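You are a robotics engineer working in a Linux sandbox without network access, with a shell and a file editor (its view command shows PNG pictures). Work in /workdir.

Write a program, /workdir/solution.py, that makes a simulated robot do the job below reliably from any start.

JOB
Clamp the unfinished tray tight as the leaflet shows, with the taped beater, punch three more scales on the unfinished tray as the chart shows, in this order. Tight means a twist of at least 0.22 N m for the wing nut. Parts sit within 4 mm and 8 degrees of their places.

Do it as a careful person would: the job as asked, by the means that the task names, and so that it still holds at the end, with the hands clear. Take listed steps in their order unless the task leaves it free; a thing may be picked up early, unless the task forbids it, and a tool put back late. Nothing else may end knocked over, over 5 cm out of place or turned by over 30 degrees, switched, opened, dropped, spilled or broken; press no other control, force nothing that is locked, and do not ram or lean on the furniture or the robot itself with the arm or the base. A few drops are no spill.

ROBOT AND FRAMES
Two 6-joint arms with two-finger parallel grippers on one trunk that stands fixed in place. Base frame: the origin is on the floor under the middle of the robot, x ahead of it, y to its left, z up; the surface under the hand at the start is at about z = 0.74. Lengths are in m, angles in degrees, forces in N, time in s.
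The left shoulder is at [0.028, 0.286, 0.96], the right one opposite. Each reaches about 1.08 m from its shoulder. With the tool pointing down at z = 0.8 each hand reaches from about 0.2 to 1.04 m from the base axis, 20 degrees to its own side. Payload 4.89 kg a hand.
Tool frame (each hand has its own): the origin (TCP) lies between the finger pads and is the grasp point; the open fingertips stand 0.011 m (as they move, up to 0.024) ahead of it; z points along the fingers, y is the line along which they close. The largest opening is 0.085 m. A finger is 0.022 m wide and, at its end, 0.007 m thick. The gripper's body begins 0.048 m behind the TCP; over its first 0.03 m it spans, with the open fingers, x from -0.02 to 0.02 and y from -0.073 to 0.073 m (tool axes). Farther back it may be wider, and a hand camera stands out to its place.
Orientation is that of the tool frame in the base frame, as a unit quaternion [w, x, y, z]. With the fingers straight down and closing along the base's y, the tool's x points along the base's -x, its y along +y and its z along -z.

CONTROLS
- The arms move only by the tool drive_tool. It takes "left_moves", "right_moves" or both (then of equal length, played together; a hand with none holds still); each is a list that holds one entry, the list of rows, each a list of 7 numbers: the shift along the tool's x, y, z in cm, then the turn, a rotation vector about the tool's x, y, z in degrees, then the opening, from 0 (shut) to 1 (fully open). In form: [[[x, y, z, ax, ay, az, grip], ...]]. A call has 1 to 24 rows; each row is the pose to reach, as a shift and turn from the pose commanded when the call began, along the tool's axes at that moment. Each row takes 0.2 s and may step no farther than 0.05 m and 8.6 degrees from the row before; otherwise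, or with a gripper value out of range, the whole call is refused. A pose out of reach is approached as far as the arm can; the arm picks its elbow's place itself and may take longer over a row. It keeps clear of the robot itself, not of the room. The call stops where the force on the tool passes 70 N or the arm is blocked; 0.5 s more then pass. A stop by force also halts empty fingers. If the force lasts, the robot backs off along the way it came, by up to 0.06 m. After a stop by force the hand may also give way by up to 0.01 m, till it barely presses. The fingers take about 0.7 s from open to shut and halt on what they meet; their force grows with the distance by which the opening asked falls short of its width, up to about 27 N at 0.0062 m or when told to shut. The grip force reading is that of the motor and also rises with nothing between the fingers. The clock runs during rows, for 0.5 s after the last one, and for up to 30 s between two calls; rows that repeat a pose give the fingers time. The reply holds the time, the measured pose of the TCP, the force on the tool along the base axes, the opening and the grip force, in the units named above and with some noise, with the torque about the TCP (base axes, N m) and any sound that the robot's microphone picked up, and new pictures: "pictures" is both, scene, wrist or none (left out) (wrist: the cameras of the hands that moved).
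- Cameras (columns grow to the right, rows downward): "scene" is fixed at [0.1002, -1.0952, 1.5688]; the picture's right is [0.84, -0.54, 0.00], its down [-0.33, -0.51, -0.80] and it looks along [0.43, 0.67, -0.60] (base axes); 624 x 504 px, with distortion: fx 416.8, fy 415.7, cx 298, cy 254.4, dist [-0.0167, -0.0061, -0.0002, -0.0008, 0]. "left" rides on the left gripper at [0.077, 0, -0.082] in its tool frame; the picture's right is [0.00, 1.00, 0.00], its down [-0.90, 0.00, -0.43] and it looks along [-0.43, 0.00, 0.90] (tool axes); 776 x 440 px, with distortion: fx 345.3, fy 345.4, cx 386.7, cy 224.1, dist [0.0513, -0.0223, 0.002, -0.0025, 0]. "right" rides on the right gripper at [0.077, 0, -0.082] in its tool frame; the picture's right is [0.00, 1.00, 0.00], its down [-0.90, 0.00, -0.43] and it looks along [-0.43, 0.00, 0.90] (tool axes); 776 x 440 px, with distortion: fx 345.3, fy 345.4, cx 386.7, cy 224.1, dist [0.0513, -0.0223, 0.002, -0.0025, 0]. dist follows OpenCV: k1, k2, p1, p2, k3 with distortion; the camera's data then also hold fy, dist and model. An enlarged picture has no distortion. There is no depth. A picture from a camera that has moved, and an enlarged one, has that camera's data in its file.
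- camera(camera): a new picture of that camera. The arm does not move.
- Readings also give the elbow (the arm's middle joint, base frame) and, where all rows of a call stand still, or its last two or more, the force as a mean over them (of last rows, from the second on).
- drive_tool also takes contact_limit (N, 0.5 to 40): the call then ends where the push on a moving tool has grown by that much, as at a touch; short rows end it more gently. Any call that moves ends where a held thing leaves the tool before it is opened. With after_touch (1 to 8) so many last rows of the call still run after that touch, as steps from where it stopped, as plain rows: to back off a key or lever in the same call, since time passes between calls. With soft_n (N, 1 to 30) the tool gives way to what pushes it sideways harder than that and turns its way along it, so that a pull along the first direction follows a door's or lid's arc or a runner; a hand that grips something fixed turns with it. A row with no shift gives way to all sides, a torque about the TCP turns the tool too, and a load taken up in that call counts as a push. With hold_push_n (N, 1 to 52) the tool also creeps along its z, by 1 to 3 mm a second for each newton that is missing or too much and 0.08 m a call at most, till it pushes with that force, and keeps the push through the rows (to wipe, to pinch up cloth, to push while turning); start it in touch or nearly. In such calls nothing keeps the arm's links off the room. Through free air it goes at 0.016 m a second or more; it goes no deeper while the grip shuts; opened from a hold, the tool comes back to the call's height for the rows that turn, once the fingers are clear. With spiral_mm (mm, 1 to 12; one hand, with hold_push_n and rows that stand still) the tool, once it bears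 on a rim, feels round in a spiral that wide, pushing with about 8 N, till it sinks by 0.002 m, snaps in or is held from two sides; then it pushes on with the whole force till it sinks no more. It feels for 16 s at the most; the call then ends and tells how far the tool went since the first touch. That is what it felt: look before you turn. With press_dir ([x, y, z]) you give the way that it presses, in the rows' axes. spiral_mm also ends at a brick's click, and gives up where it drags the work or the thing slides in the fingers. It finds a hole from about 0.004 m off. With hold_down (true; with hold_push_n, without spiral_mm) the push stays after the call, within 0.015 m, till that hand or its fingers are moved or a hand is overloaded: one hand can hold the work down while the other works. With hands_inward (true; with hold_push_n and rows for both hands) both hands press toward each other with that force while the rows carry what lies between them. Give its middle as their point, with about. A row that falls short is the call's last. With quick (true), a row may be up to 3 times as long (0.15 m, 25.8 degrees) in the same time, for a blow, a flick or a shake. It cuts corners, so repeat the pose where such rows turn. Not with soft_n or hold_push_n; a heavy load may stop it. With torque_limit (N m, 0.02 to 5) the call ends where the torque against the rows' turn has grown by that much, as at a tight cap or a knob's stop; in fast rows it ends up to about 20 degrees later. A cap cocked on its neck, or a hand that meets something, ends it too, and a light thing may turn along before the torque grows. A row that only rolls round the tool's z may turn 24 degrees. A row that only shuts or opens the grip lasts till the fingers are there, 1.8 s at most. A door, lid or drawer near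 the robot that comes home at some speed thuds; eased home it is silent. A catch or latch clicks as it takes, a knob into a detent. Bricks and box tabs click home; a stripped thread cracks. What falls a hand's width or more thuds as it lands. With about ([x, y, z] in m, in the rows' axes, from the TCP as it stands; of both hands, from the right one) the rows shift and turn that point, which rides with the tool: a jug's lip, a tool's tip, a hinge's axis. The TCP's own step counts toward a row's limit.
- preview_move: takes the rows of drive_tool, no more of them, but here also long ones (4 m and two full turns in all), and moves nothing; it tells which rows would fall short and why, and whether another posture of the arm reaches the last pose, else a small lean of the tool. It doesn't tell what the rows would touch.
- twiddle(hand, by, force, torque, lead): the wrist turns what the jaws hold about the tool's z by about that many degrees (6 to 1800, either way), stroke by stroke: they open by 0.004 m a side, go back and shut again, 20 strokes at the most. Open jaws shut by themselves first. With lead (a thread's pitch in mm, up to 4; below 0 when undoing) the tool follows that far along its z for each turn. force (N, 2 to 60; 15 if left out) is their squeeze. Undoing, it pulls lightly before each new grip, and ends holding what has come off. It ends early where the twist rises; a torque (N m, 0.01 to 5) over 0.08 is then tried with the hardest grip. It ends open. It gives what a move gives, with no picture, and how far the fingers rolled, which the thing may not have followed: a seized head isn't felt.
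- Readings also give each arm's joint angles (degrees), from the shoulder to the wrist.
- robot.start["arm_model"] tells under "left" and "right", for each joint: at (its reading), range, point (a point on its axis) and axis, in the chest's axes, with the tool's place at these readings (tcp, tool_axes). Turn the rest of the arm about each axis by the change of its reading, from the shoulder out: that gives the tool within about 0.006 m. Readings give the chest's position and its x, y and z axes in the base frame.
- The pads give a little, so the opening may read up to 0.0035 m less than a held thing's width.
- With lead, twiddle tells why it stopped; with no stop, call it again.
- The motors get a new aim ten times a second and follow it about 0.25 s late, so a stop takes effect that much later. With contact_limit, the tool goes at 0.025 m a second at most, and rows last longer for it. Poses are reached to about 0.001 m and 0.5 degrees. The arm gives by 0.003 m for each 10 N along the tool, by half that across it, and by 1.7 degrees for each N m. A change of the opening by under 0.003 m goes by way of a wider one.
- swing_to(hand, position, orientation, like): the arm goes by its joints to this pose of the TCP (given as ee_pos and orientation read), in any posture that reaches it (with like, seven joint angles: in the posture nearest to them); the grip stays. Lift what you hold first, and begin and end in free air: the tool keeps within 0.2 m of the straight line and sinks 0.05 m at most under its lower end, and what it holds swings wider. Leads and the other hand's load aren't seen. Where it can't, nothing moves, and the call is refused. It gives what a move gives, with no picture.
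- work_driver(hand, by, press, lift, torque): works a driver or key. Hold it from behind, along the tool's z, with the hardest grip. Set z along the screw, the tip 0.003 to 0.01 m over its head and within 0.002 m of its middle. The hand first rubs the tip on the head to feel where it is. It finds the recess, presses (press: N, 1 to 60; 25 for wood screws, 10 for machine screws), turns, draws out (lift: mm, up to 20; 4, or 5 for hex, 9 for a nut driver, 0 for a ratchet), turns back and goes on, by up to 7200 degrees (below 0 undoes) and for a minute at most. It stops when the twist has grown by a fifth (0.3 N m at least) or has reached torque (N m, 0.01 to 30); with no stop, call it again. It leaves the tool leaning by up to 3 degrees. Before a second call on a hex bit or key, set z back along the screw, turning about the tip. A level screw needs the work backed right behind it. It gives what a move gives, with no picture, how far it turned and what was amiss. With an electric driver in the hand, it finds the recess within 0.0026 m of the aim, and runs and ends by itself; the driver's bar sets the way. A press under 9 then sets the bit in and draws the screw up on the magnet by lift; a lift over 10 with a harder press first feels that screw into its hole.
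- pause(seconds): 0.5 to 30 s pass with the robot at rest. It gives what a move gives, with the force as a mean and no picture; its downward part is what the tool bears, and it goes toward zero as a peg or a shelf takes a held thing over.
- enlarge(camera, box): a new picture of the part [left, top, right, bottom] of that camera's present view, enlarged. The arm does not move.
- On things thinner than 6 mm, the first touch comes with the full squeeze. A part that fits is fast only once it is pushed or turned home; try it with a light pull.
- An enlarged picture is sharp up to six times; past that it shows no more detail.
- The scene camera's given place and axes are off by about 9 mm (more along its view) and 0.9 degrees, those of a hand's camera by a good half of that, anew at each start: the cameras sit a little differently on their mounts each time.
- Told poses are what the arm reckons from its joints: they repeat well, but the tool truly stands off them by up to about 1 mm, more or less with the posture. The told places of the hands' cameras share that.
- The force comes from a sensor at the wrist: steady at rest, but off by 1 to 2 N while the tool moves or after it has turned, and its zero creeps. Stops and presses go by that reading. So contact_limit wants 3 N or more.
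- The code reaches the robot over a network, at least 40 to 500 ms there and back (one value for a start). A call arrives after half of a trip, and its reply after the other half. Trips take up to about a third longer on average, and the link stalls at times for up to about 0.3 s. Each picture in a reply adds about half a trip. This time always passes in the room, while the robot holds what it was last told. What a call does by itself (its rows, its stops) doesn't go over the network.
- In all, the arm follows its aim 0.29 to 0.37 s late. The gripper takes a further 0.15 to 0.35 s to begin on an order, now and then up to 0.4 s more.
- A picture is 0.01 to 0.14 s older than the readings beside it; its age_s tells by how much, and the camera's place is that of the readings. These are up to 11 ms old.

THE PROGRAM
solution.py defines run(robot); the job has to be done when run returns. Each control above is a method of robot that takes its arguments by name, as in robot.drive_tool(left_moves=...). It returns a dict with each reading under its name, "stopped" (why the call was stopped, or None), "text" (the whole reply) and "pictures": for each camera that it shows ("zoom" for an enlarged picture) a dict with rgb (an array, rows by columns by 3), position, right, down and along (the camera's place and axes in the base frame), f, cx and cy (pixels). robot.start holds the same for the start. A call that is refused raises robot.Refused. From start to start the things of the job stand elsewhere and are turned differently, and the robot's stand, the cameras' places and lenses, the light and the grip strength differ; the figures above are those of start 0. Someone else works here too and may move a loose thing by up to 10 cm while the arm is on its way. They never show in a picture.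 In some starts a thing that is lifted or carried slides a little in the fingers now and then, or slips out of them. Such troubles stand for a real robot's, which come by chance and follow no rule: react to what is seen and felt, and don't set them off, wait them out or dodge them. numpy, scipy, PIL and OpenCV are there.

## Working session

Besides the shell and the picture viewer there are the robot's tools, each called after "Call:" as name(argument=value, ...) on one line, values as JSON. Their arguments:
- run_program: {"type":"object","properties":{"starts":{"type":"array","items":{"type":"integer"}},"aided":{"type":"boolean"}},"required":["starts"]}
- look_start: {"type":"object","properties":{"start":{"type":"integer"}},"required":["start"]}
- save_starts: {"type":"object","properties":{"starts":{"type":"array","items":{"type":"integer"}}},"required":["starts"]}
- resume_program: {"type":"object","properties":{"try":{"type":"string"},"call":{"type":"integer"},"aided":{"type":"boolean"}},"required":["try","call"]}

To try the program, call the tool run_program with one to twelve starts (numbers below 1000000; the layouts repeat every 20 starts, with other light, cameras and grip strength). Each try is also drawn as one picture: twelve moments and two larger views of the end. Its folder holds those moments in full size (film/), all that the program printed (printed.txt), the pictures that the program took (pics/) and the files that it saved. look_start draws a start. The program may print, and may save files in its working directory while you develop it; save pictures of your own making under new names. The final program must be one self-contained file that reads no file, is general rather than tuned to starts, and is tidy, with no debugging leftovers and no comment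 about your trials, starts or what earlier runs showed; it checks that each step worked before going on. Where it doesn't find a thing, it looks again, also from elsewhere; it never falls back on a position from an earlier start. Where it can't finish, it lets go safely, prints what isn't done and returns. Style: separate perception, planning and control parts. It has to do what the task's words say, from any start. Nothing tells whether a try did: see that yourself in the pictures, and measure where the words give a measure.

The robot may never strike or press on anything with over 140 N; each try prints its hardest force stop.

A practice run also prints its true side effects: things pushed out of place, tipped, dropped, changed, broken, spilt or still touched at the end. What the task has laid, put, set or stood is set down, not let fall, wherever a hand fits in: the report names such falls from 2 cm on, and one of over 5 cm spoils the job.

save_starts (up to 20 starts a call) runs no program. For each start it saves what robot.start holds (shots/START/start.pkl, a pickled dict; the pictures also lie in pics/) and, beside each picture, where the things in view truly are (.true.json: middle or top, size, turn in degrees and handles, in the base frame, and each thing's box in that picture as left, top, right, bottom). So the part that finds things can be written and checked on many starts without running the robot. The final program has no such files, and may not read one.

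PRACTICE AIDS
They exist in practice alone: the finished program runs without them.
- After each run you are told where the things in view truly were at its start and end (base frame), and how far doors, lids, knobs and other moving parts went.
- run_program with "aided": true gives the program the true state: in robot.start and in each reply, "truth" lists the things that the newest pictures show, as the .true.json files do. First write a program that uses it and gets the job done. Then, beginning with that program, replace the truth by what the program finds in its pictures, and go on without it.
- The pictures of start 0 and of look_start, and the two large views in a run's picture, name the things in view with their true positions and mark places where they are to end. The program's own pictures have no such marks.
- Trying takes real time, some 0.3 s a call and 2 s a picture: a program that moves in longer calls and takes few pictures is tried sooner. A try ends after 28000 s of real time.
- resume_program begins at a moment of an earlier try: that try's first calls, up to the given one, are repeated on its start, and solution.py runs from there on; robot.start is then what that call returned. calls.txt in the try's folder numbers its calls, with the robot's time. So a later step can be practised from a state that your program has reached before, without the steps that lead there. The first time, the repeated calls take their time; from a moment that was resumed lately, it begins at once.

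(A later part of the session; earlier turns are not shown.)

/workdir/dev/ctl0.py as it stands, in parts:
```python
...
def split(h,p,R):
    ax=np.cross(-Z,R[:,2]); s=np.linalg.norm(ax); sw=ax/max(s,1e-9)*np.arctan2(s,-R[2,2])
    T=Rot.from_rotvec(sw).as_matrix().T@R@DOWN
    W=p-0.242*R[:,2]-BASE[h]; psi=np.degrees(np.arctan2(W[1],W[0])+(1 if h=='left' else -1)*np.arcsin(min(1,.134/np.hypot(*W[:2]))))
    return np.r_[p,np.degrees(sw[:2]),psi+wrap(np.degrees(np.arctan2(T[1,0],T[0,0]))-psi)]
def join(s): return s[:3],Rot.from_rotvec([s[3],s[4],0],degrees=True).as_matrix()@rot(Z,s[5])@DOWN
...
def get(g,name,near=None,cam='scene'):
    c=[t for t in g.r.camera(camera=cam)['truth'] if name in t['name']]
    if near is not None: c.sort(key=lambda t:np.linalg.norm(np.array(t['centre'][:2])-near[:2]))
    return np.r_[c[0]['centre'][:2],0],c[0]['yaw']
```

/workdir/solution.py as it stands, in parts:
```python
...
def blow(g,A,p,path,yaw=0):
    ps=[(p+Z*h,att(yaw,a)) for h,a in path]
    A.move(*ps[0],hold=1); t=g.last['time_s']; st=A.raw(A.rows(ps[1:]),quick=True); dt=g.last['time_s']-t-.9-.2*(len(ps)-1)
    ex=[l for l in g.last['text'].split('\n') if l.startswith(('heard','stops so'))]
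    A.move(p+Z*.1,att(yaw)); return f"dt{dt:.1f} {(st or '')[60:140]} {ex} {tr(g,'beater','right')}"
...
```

View /workdir/view/o.png

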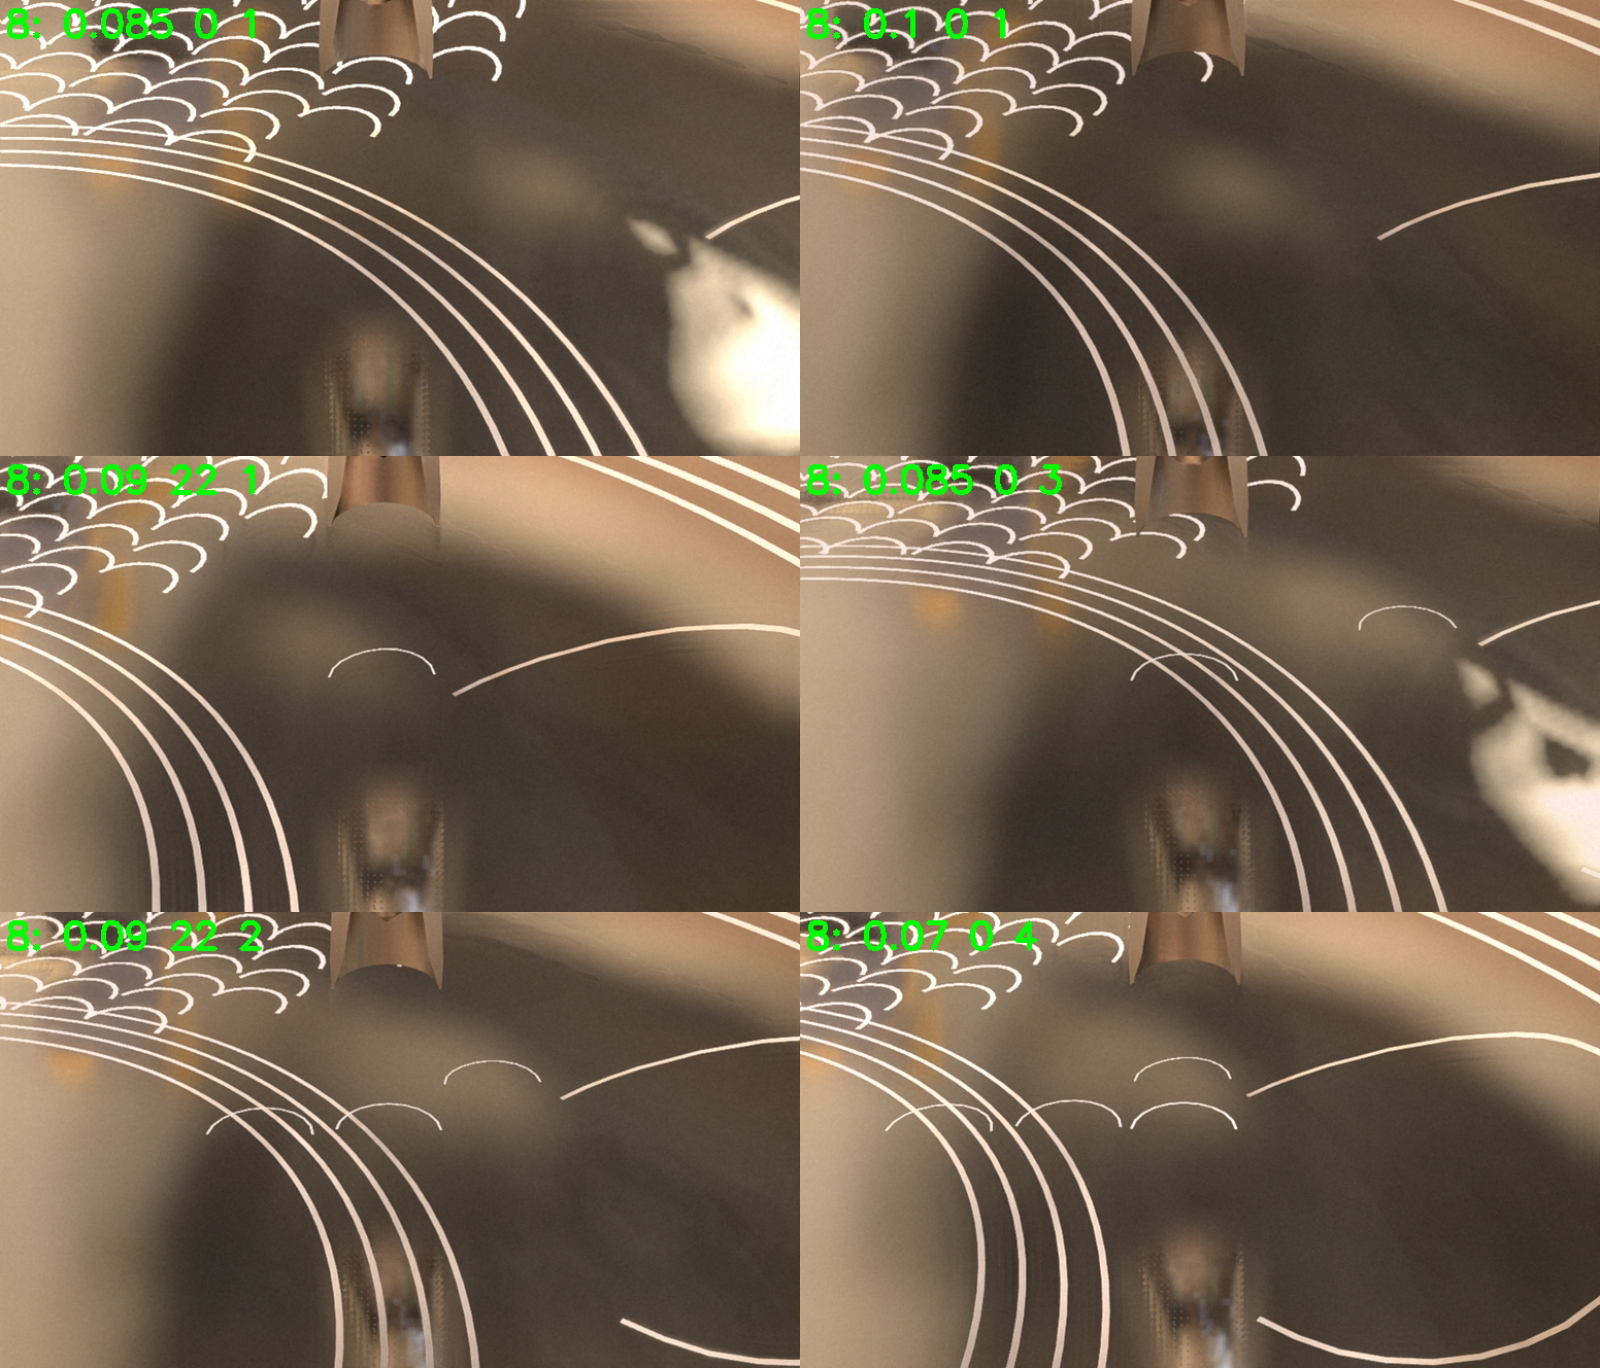

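```bash
cd /workdir; cat > dev/wd.py <<'EOF'
# wd.py pattern... : width of the new arc near the picture centre (ortho-rectified on z=.795)
import sys,cv2,numpy as np,pickle,glob
from scipy.ndimage import map_coordinates as mc
from scipy.optimize import minimize
def prof(p,c,hdg,rs,angs,z=.795):
    a=np.radians(hdg+angs); P=np.stack([c[0]+np.outer(np.cos(a),rs),c[1]+np.outer(np.sin(a),rs),np.full((len(a),len(rs)),z)],-1)-p['position']
    zc=P@p['along']; return mc(p['g'],[p['cy']+p['f']*(P@p['down'])/zc,p['cx']+p['f']*(P@p['right'])/zc],order=1)
for pat in sys.argv[1:]:
  for f in sorted(glob.glob(f'runs/{pat}/o.pkl'),key=lambda s:int(s.split('start')[1].split('/')[0])):
    for n,p in pickle.load(open(f,'rb')).items():
        if not isinstance(p,dict) or 'rgb' not in p: continue
        p['g']=p['rgb'].astype(float).mean(2); o=np.array(p['position']); al=np.array(p['along']); c0=(o+al*(.795-o[2])/al[2])[:2]
        hdg=p.get('hdg',-90); A=np.linspace(-75,75,31)
        def sc(c,r=.0064):
            q=prof(p,c,hdg,r+np.array([-.0009,0,.0009]),A); return np.mean(np.clip(q[:,1]-np.maximum(q[:,0],q[:,2]),-5,25))
        G=[(sc(c0+[x,y],r),x,y,r) for x in np.arange(-.008,.008,.0004) for y in np.arange(-.016,.016,.0004) for r in(.006,.0065,.007)]
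        s,x,y,r=max(G)
        def f2(v):
            q=prof(p,c0+v[:2]/1e3,hdg,v[2]/1e3+np.array([-.0009,-.0002,0,.0002,.0009]),A); return -np.mean(q[:,1:4].mean(1)-(q[:,0]+q[:,4])/2)
        v=minimize(f2,np.array([x,y,r])*1e3,method='Nelder-Mead',options=dict(initial_simplex=np.array([x,y,r])*1e3+np.vstack([np.zeros(3),.15*np.eye(3)]))).x/1e3
        d=np.linspace(-.001,.001,41); q=prof(p,c0+v[:2],hdg,v[2]+d,np.r_[-75:-50:2,50:75:2]); bg=(q[:,:4].mean(1)+q[:,-4:].mean(1))/2
        e=q-bg[:,None]; w=np.median(e.sum(1)/e.max(1))*.05*.0064/v[2]
        print(f[5:8],f.split('start')[1].split('/')[0],n,'| score %.0f r %.1f width %.2f peak %.0f bg %.0f'%(s,v[2]*1e3,w,np.median(q.max(1)),np.median(bg)))
EOF
python dev/wd.py '033_*' 031_start168 034_start108 034_start48 036_start8 | awk -F'score ' '{split($2,a," "); if (a[1]>8) print}'
```

```text
/workdir/dev/wd.py:22: RuntimeWarning: invalid value encountered in divide
  e=q-bg[:,None]; w=np.median(e.sum(1)/e.max(1))*.05*.0064/v[2]
```

```bash
cd /workdir; sed -i "s|al=np.array(p\['along'\]); c0|al=np.array(p['along'])+(388-p['cx'])/p['f']*np.array(p['right'])+(221-p['cy'])/p['f']*np.array(p['down']); c0|" dev/wd.py; python dev/wd.py '033_*' 031_start168 034_start108 034_start48 036_start8 2>/dev/null| awk -F'score ' '{split($2,a," "); if (a[1]>6) print}'
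```

```text
033 48 0.035 0 0 0 | score 25 r 7.2 width 0.29 peak 205 bg 59
033 68 0.05 0 0 0 | score 25 r 6.1 width 0.39 peak 203 bg 58
033 88 0.065 0 0 0 | score 25 r 6.5 width 0.38 peak 194 bg 71
033 108 0.09 0 0 0 | score 25 r 6.3 width 0.69 peak 229 bg 69
033 128 0.25 0 0 0 | score 25 r 6.3 width 0.75 peak 202 bg 65
033 148 0.02 0 1 0 | score 11 r 5.6 width 0.46 peak 147 bg 128
033 168 0.035 0 1 0 | score 25 r 6.1 width 0.30 peak 217 bg 81
033 248 0.16 0.08 0 0 | score 25 r 6.3 width 0.71 peak 195 bg 52
031 168 d0 0.04 | score 10 r 5.3 width 0.80 peak 127 bg 63
031 168 0.08 0 | score 25 r 6.0 width 0.70 peak 236 bg 80
034 108 0.025 0.085 1 | score 19 r 6.6 width 0.23 peak 206 bg 66
034 108 0.025 0.085 3 | score 25 r 6.5 width 0.24 peak 199 bg 58
034 108 0.05 0.085 3 | score 24 r 6.5 width 0.26 peak 187 bg 52
034 48 0.025 0.085 1 | score 21 r 6.6 width 0.27 peak 202 bg 63
036 8 0.085 0 1 | score 9 r 6.0 width 0.77 peak 201 bg 65
036 8 0.09 22 1 | score 25 r 6.2 width 0.38 peak 219 bg 76
036 8 0.085 0 3 | score 22 r 6.4 width 0.36 peak 214 bg 69
036 8 0.09 22 2 | score 23 r 6.4 width 0.37 peak 224 bg 95
036 8 0.07 0 4 | score 25 r 6.3 width 0.43 peak 243 bg 88
```

```bash
cd /workdir
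cat dev/cal0.py dev/cal2.py; sed -n '/^def run/,$p' runs/006_start8/solution.py; ls dev view
```

```text
import sys; sys.path.insert(0,'/workdir/dev')
from base0 import *
from scipy.optimize import least_squares
import itertools,time
np.set_printoptions(precision=4,suppress=True,linewidth=150)
class V:
    def __init__(s,pic,m=np.zeros(6),useee=False):
        s.rgb=pic['rgb']; s.K=np.array([[pic['f'],0,pic['cx']],[0,pic.get('fy',pic['f']),pic['cy']],[0,0,1.]]); s.dist=np.array(pic.get('dist',np.zeros(5)),float)
        R=np.array([pic['right'],pic['down'],pic['along']]).T; u,_,vt=np.linalg.svd(R); s.R0=u@vt; s.p0=np.array(pic['position'])
        if useee: s.p0=pic['ee'][0]+pic['ee'][1]@CAM
        s.set(m)
    def set(s,m):
        s.R=s.R0@Rot.from_rotvec(m[3:6]).as_matrix(); s.p=s.p0+s.R0@m[:3]
    def proj(s,P):
        P=np.asarray(P,float); c=(P-s.p)@s.R; z=np.maximum(c[...,2],1e-3); x=c[...,0]/z;y=c[...,1]/z
        r2=np.minimum(x*x+y*y,2.5);k1,k2,p1,p2,_=s.dist; g=1+k1*r2+k2*r2*r2
        return np.stack([(x*g+2*p1*x*y+p2*(r2+2*x*x))*s.K[0,0]+s.K[0,2],(y*g+p1*(r2+2*y*y)+2*p2*x*y)*s.K[1,1]+s.K[1,2]],-1)
    def cam(s,uv):
        n=cv2.undistortPoints(np.asarray(uv,float).reshape(-1,1,2),s.K,s.dist).reshape(-1,2); return np.c_[n,np.ones(len(n))]
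    def hit(s,uv,z):
        d=s.cam(uv)@s.R.T; return s.p+d*((z-s.p[2])/d[:,2])[:,None]
    def ortho(s,x0,x1,y0,y1,z,res):
        X,Y=np.meshgrid(np.arange(x1,x0,-res),np.arange(y1,y0,-res),indexing='ij')
        Z=z(X,Y) if callable(z) else X*0+z
        P=np.stack([X,Y,Z],-1)
        uv=s.proj(P).astype(np.float32)
        return cv2.remap(s.rgb,uv[...,0],uv[...,1],cv2.INTER_CUBIC),uv,P
def calib(pics,y0,y1,useee=False,extra=False,verbose=True):
    vs=[V(p,useee=useee) for p in pics]; O=[]
    for v in vs:
        im,uv,P=v.ortho(0.2,1.0,y0,y1,0.74,0.0012)
        ok=(uv[...,0]>4)&(uv[...,0]<771)&(uv[...,1]>4)&(uv[...,1]<435)&~((uv[...,1]>268)&(abs(uv[...,0]-388)>85))
        g=np.log(cv2.cvtColor(im,cv2.COLOR_RGB2GRAY).astype(np.float32)+10); g=cv2.GaussianBlur(g,(0,0),1.0)-cv2.GaussianBlur(g,(0,0),8)
        g=np.clip(128+g*500,0,255).astype(np.uint8)
        ok=cv2.erode(ok.astype(np.uint8),np.ones((31,31)))
        O.append((g,ok,uv,P))
    M=[]
    for i,j in itertools.combinations(range(len(vs)),2):
        ok=O[i][1]&O[j][1]
        a=cv2.goodFeaturesToTrack(O[i][0],250,0.001,14,mask=ok,blockSize=9)
        if a is None: continue
        b,st,err=cv2.calcOpticalFlowPyrLK(O[i][0],O[j][0],a,None,winSize=(25,25),maxLevel=2)
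        a=a[:,0];b=b[:,0]
        ncc=np.array([cv2.matchTemplate(cv2.getRectSubPix(O[i][0],(25,25),tuple(map(float,p))),cv2.getRectSubPix(O[j][0],(25,25),tuple(map(float,q))),cv2.TM_CCOEFF_NORMED)[0,0] for p,q in zip(a,b)])
        k=(st[:,0]>0)&(ncc>0.8)
        if k.sum()<3: continue
        W=lambda p:np.c_[1.0-p[:,1]*0.0012,y1-p[:,0]*0.0012,np.full(len(p),0.74)]
        M.append((i,j,vs[i].cam(vs[i].proj(W(a[k]))),vs[j].cam(vs[j].proj(W(b[k])))))
    def res(x):
        for v in vs: v.set(x)
        o=[]
        for i,j,a,b in M:
            P=[]
            for v,c in((vs[i],a),(vs[j],b)):
                if extra: c=c*[1+x[7],1+x[7],1]+[x[8],x[9],0]
                d=c@v.R.T; P.append(v.p+d*((0.74+x[6]-v.p[2])/d[:,2])[:,None])
            o.append((P[0]-P[1])[:,:2].ravel())
        return np.concatenate(o)*1000
    x=np.zeros(10 if extra else 7)
    for fs in(3,1,0.4):
        x=least_squares(res,x,loss='cauchy',f_scale=fs,x_scale=0.001).x
    r=res(x)
    if verbose: print('n',len(r)//2,'med',np.median(abs(r)).round(3),'in',(abs(r)<1).mean().round(2),'t mm',x[:3]*1000,'rot deg',np.degrees(x[3:6]),'dz',(x[6]*1000).round(2),x[7:])
    return x
if __name__=='__main__':
  for s in(8,2,5,11):
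    d=pickle.load(open(f'/workdir/runs/006_start{s}/cal.pkl','rb'))
    for h,y0,y1 in(('right',-1.1,0.1),('left',-0.8,0.3)):
        pics=[d[f'{h}{i}'] for i in range(7)]
        print(s,h)
        calib(pics,y0,y1); calib(pics,y0,y1,True); calib(pics,y0,y1,False,True)
from cal0 import *
def tracks(pics,y0,y1):
    vs=[V(p) for p in pics]; O=[]
    for v in vs:
        im,uv,P=v.ortho(0.2,1.0,y0,y1,0.74,0.0012)
        ok=(uv[...,0]>4)&(uv[...,0]<771)&(uv[...,1]>4)&(uv[...,1]<435)&~((uv[...,1]>268)&(abs(uv[...,0]-388)>85))
        g=np.log(cv2.cvtColor(im,cv2.COLOR_RGB2GRAY).astype(np.float32)+10); g=cv2.GaussianBlur(g,(0,0),1.0)-cv2.GaussianBlur(g,(0,0),6)
        g/=np.sqrt(cv2.GaussianBlur(g*g,(0,0),10))+0.005
        g=np.clip(128+g*35,0,255).astype(np.uint8)
        ok=cv2.erode(ok.astype(np.uint8),np.ones((31,31)))
        O.append((g,ok,uv,P))
    C=[];Wt=[]
    W=lambda p:np.c_[1.0-p[:,1]*0.0012,y1-p[:,0]*0.0012,np.full(len(p),0.74)]
    for i in range(len(vs)):
        a=cv2.goodFeaturesToTrack(O[i][0],150,0.001,20,mask=O[i][1],blockSize=11)
        c=np.zeros((len(a),len(vs),3));w=np.zeros((len(a),len(vs)))
        for j in range(len(vs)):
            b,st,err=cv2.calcOpticalFlowPyrLK(O[i][0],O[j][0],a,None,winSize=(25,25),maxLevel=2)
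            ncc=np.array([cv2.matchTemplate(cv2.getRectSubPix(O[i][0],(25,25),tuple(map(float,p))),cv2.getRectSubPix(O[j][0],(25,25),tuple(map(float,q))),cv2.TM_CCOEFF_NORMED)[0,0] for p,q in zip(a[:,0],b[:,0])])
            ins=cv2.remap(O[j][1],b[...,0],b[...,1],0)[:,0]
            w[:,j]=(st[:,0]>0)&(ncc>0.8)&(ins>0); c[:,j]=vs[j].cam(vs[j].proj(W(b[:,0])))
        k=w.sum(1)>=3; C.append(c[k]);Wt.append(w[k])
    return np.concatenate(C),np.concatenate(Wt)
def solve(pics,C,Wt,useee,intr,perview,ret=False):
      vs=[V(p,useee=useee) for p in pics]; n=len(vs)
      def res(x,raw=False):
        for k,v in enumerate(vs):
            v.set(x); e=x[13+6*k:19+6*k]; v.p=v.p+e[:3]; v.R=Rot.from_rotvec(e[3:]).as_matrix()@v.R
        r2=np.minimum((C[...,:2]**2).sum(-1)[...,None],3)
        c=C*(1+(x[7]+x[10]*r2+x[11]*r2*r2)*[1,1,0]+[0,x[12],0])+[x[8],x[9],0]
        D=np.einsum('vij,nvj->nvi',np.array([v.R for v in vs]),c); D/=np.linalg.norm(D,axis=-1,keepdims=True)
        p=np.array([v.p for v in vs])
        A=(np.eye(3)-D[...,None]*D[...,None,:])*Wt[...,None,None]
        X=np.linalg.solve(A.sum(1)+1e-9*np.eye(3),np.einsum('nvij,vj->ni',A,p)[...,None])[...,0]
        r=np.einsum('nvij,nvj->nvi',A,X[:,None]-p)[Wt>0]*1000
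        if raw: return np.linalg.norm(r,axis=1),X
        q=np.linalg.norm(r,axis=1,keepdims=True)+1e-9
        r=r/q*np.sqrt(np.log1p((q/fs)**2))*fs/0.15
        e=x[13:].reshape(-1,6)
        return np.r_[r.ravel(),(e[:,:3]/0.0005).ravel()*3,(e[:,3:]/0.001).ravel()*3]
      x=np.zeros(13+6*n); act=np.r_[[1]*6,0,[intr]*6,[perview]*6*n]>0
      def f(y):
          x[act]=y; return res(x)
      for fs in(2,0.25): x[act]=least_squares(f,x[act].copy(),x_scale=0.001,max_nfev=15).x
      r,X=res(x,True); z=X[:,2]; t=abs(z-0.74)<0.008
      pl=least_squares(lambda a:(np.c_[X[t,:2]-X[t,:2].mean(0),np.ones(t.sum())]@a-z[t])*1000,[0,0,.74],loss='cauchy').x
      bz=np.median(z[abs(z-0.768)<0.008]) if (abs(z-0.768)<0.008).any() else 0
      e=x[13:].reshape(-1,6)
      print(int(useee),intr,perview,len(C),'med %.3f'%np.median(r),'t',(x[:3]*1000).round(1),'rot',np.degrees(x[3:6]).round(2),'plane',pl,'bz %.4f'%bz,x[7:13] if intr else '',(e[:,:3].std(0)*1000).round(2) if perview else '',np.degrees(e[:,3:].std(0)).round(3) if perview else '')
      return x
if __name__=='__main__':
 for s in(8,2,5,11):
    d=pickle.load(open(f'/workdir/runs/006_start{s}/cal.pkl','rb'))
    pics=[d[f'right{i}'] for i in range(7)]
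    C,Wt=tracks(pics,-1.1,0.1); print(s)
    for a in((0,0,0),(1,0,0),(0,0,1),(1,0,1),(1,1,1)): solve(pics,C,Wt,*a)
def run(robot):
    b=B(robot)
    out={}
    def snap(name,h):
        r=robot.camera(camera=h); pic=r['pictures'][h]
        pic['ee']=b.pose(h); pic['joints']=b.last[h+'_joint angles']; out[name]=pic
    b.move('left',[0.40,0.45,1.15],DOWN)
    for h,c,other in(('right',np.array([0.55,-0.5,0.74]),None),('left',np.array([0.55,-0.1,0.74]),None)):
        for i,(d,dist,yaw,pitch) in enumerate([((0,0),0.5,0,0),((0.05,0),0.52,0,30),((0,-0.05),0.48,-80,25),((0,0),0.45,-80,0),((0,0.05),0.48,80,25),((0,0),0.45,80,0),((-0.05,0.1),0.45,0,-10)]):
            b.look(h,c+[*d,0],dist,yaw,pitch); 
            b.last=robot.pause(seconds=0.5)
            snap(f'{h}{i}',h)
        out[h+'_fo']=robot.enlarge(camera=h,box=[188,214,588,440])['pictures']['zoom']
        b.move(h,grip=0.3,hold=4); out[h+'_fm']=robot.enlarge(camera=h,box=[288,214,488,327])['pictures']['zoom']; out[h+'_fm']['w']=b.last[h+'_width']
        b.move(h,grip=0.0,hold=4); out[h+'_fc']=robot.enlarge(camera=h,box=[288,214,488,327])['pictures']['zoom']
        if h=='right': b.move('right',[0.40,-0.65,1.15],DOWN,grip=1)
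    # side view of the left gripper
    b.move('left',[0.5,0.05,1.0],DOWN,grip=0.15)
    b.look('right',[0.48,0.05,1.08],0.36,90,70); snap('grip_side','right'); out['grip_side']['other']=b.pose('left')
    out['grip_sidez']=b.zoom('right',388,224,2.5)['pictures']['zoom']
    pickle.dump(out,open('cal.pkl','wb'))
dev:
base0.py
cal0.py
cal1.py
cal2.py
ctl0.py
geo1.py
geo2.py
geo3.py
m.py
mont.py
par0.py
pk.py
pm.py
pun0.py
scales8.npy
th.py
truths.py
wd.py

view:
a.png
b.png
c.png
o.png
scenes0.png
scenes1.png
scenes2.png
scenes3.png
```

```bash
cd /workdir; python - <<'EOF'
import pickle,cv2,numpy as np,json
ims=[]
for s,ns in((8,['right1','left1']),(2,['right1','left2']),(5,['right4','left1']),(11,['right2','left3'])):
    d=pickle.load(open(f'runs/006_start{s}/cal.pkl','rb'))
    ims.append(np.hstack([d[n]['rgb'][...,::-1] for n in ns]))
cv2.imwrite('view/o.png',np.vstack(ims))
import glob
for s in range(20):
    T={}
    for f in glob.glob(f'shots/{s}/pics/*.true.json'):
        for t in json.load(open(f))['things']: T[(t['name'],tuple(t['centre']))]=t
    p=[t for t in T.values() if 'punch' in t['name']][0]['centre']; B=np.array(p[:2])-[.184,.16]
    print(s,'B',B.round(3),' '.join(f"{t['name'].split()[-1][:4]}({t['centre'][0]-B[0]:.2f},{t['centre'][1]-B[1]:.2f},{t['yaw']:.0f})" for t in sorted(T.values(),key=lambda t:t['name']) if 'punch' not in t['name']))
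EOF
```

```text
0 B [ 0.455 -0.13 ] stra(-0.14,0.02,55) stra(-0.03,-0.33,-36) pad(0.23,-0.08,-168) beat(0.08,0.26,-3) tray(0.25,-0.47,170) nut(-0.17,0.13,-156) nut(-0.17,-0.27,-140)
1 B [ 0.455 -0.23 ] stra(-0.15,0.12,-155) stra(-0.16,-0.03,-82) pad(0.23,-0.12,176) beat(0.14,0.27,-16) tray(0.17,-0.45,-95) nut(-0.11,0.28,64) nut(-0.18,-0.17,-172)
2 B [ 0.505 -0.08 ] stra(-0.13,0.04,-86) stra(-0.17,-0.16,92) pad(0.23,-0.07,-91) beat(0.04,0.26,167) tray(0.05,-0.46,91) nut(-0.18,0.28,-148) nut(0.00,-0.26,-8)
3 B [ 0.555 -0.18 ] stra(-0.06,-0.30,20) stra(-0.16,-0.10,11) pad(0.23,-0.13,35) beat(0.11,0.27,-4) tray(0.19,-0.49,164) nut(-0.16,0.09,86) nut(-0.14,-0.24,104)
4 B [ 0.455 -0.18 ] stra(-0.16,0.10,115) stra(-0.15,0.00,-76) pad(0.23,-0.10,-87) beat(0.04,0.28,5) tray(0.19,-0.55,-83) nut(-0.19,0.25,-85) nut(-0.02,-0.28,100)
5 B [ 0.505 -0.18 ] stra(-0.15,0.07,168) stra(-0.16,-0.17,-88) pad(0.22,-0.00,137) beat(0.07,0.30,2) tray(0.24,-0.50,-122) nut(-0.17,0.19,149) nut(-0.11,-0.29,-131)Traceback (most recent call last):
  File "<stdin>", line 13, in <module>
  File "<stdin>", line 13, in <genexpr>
KeyError: 'yaw'
```

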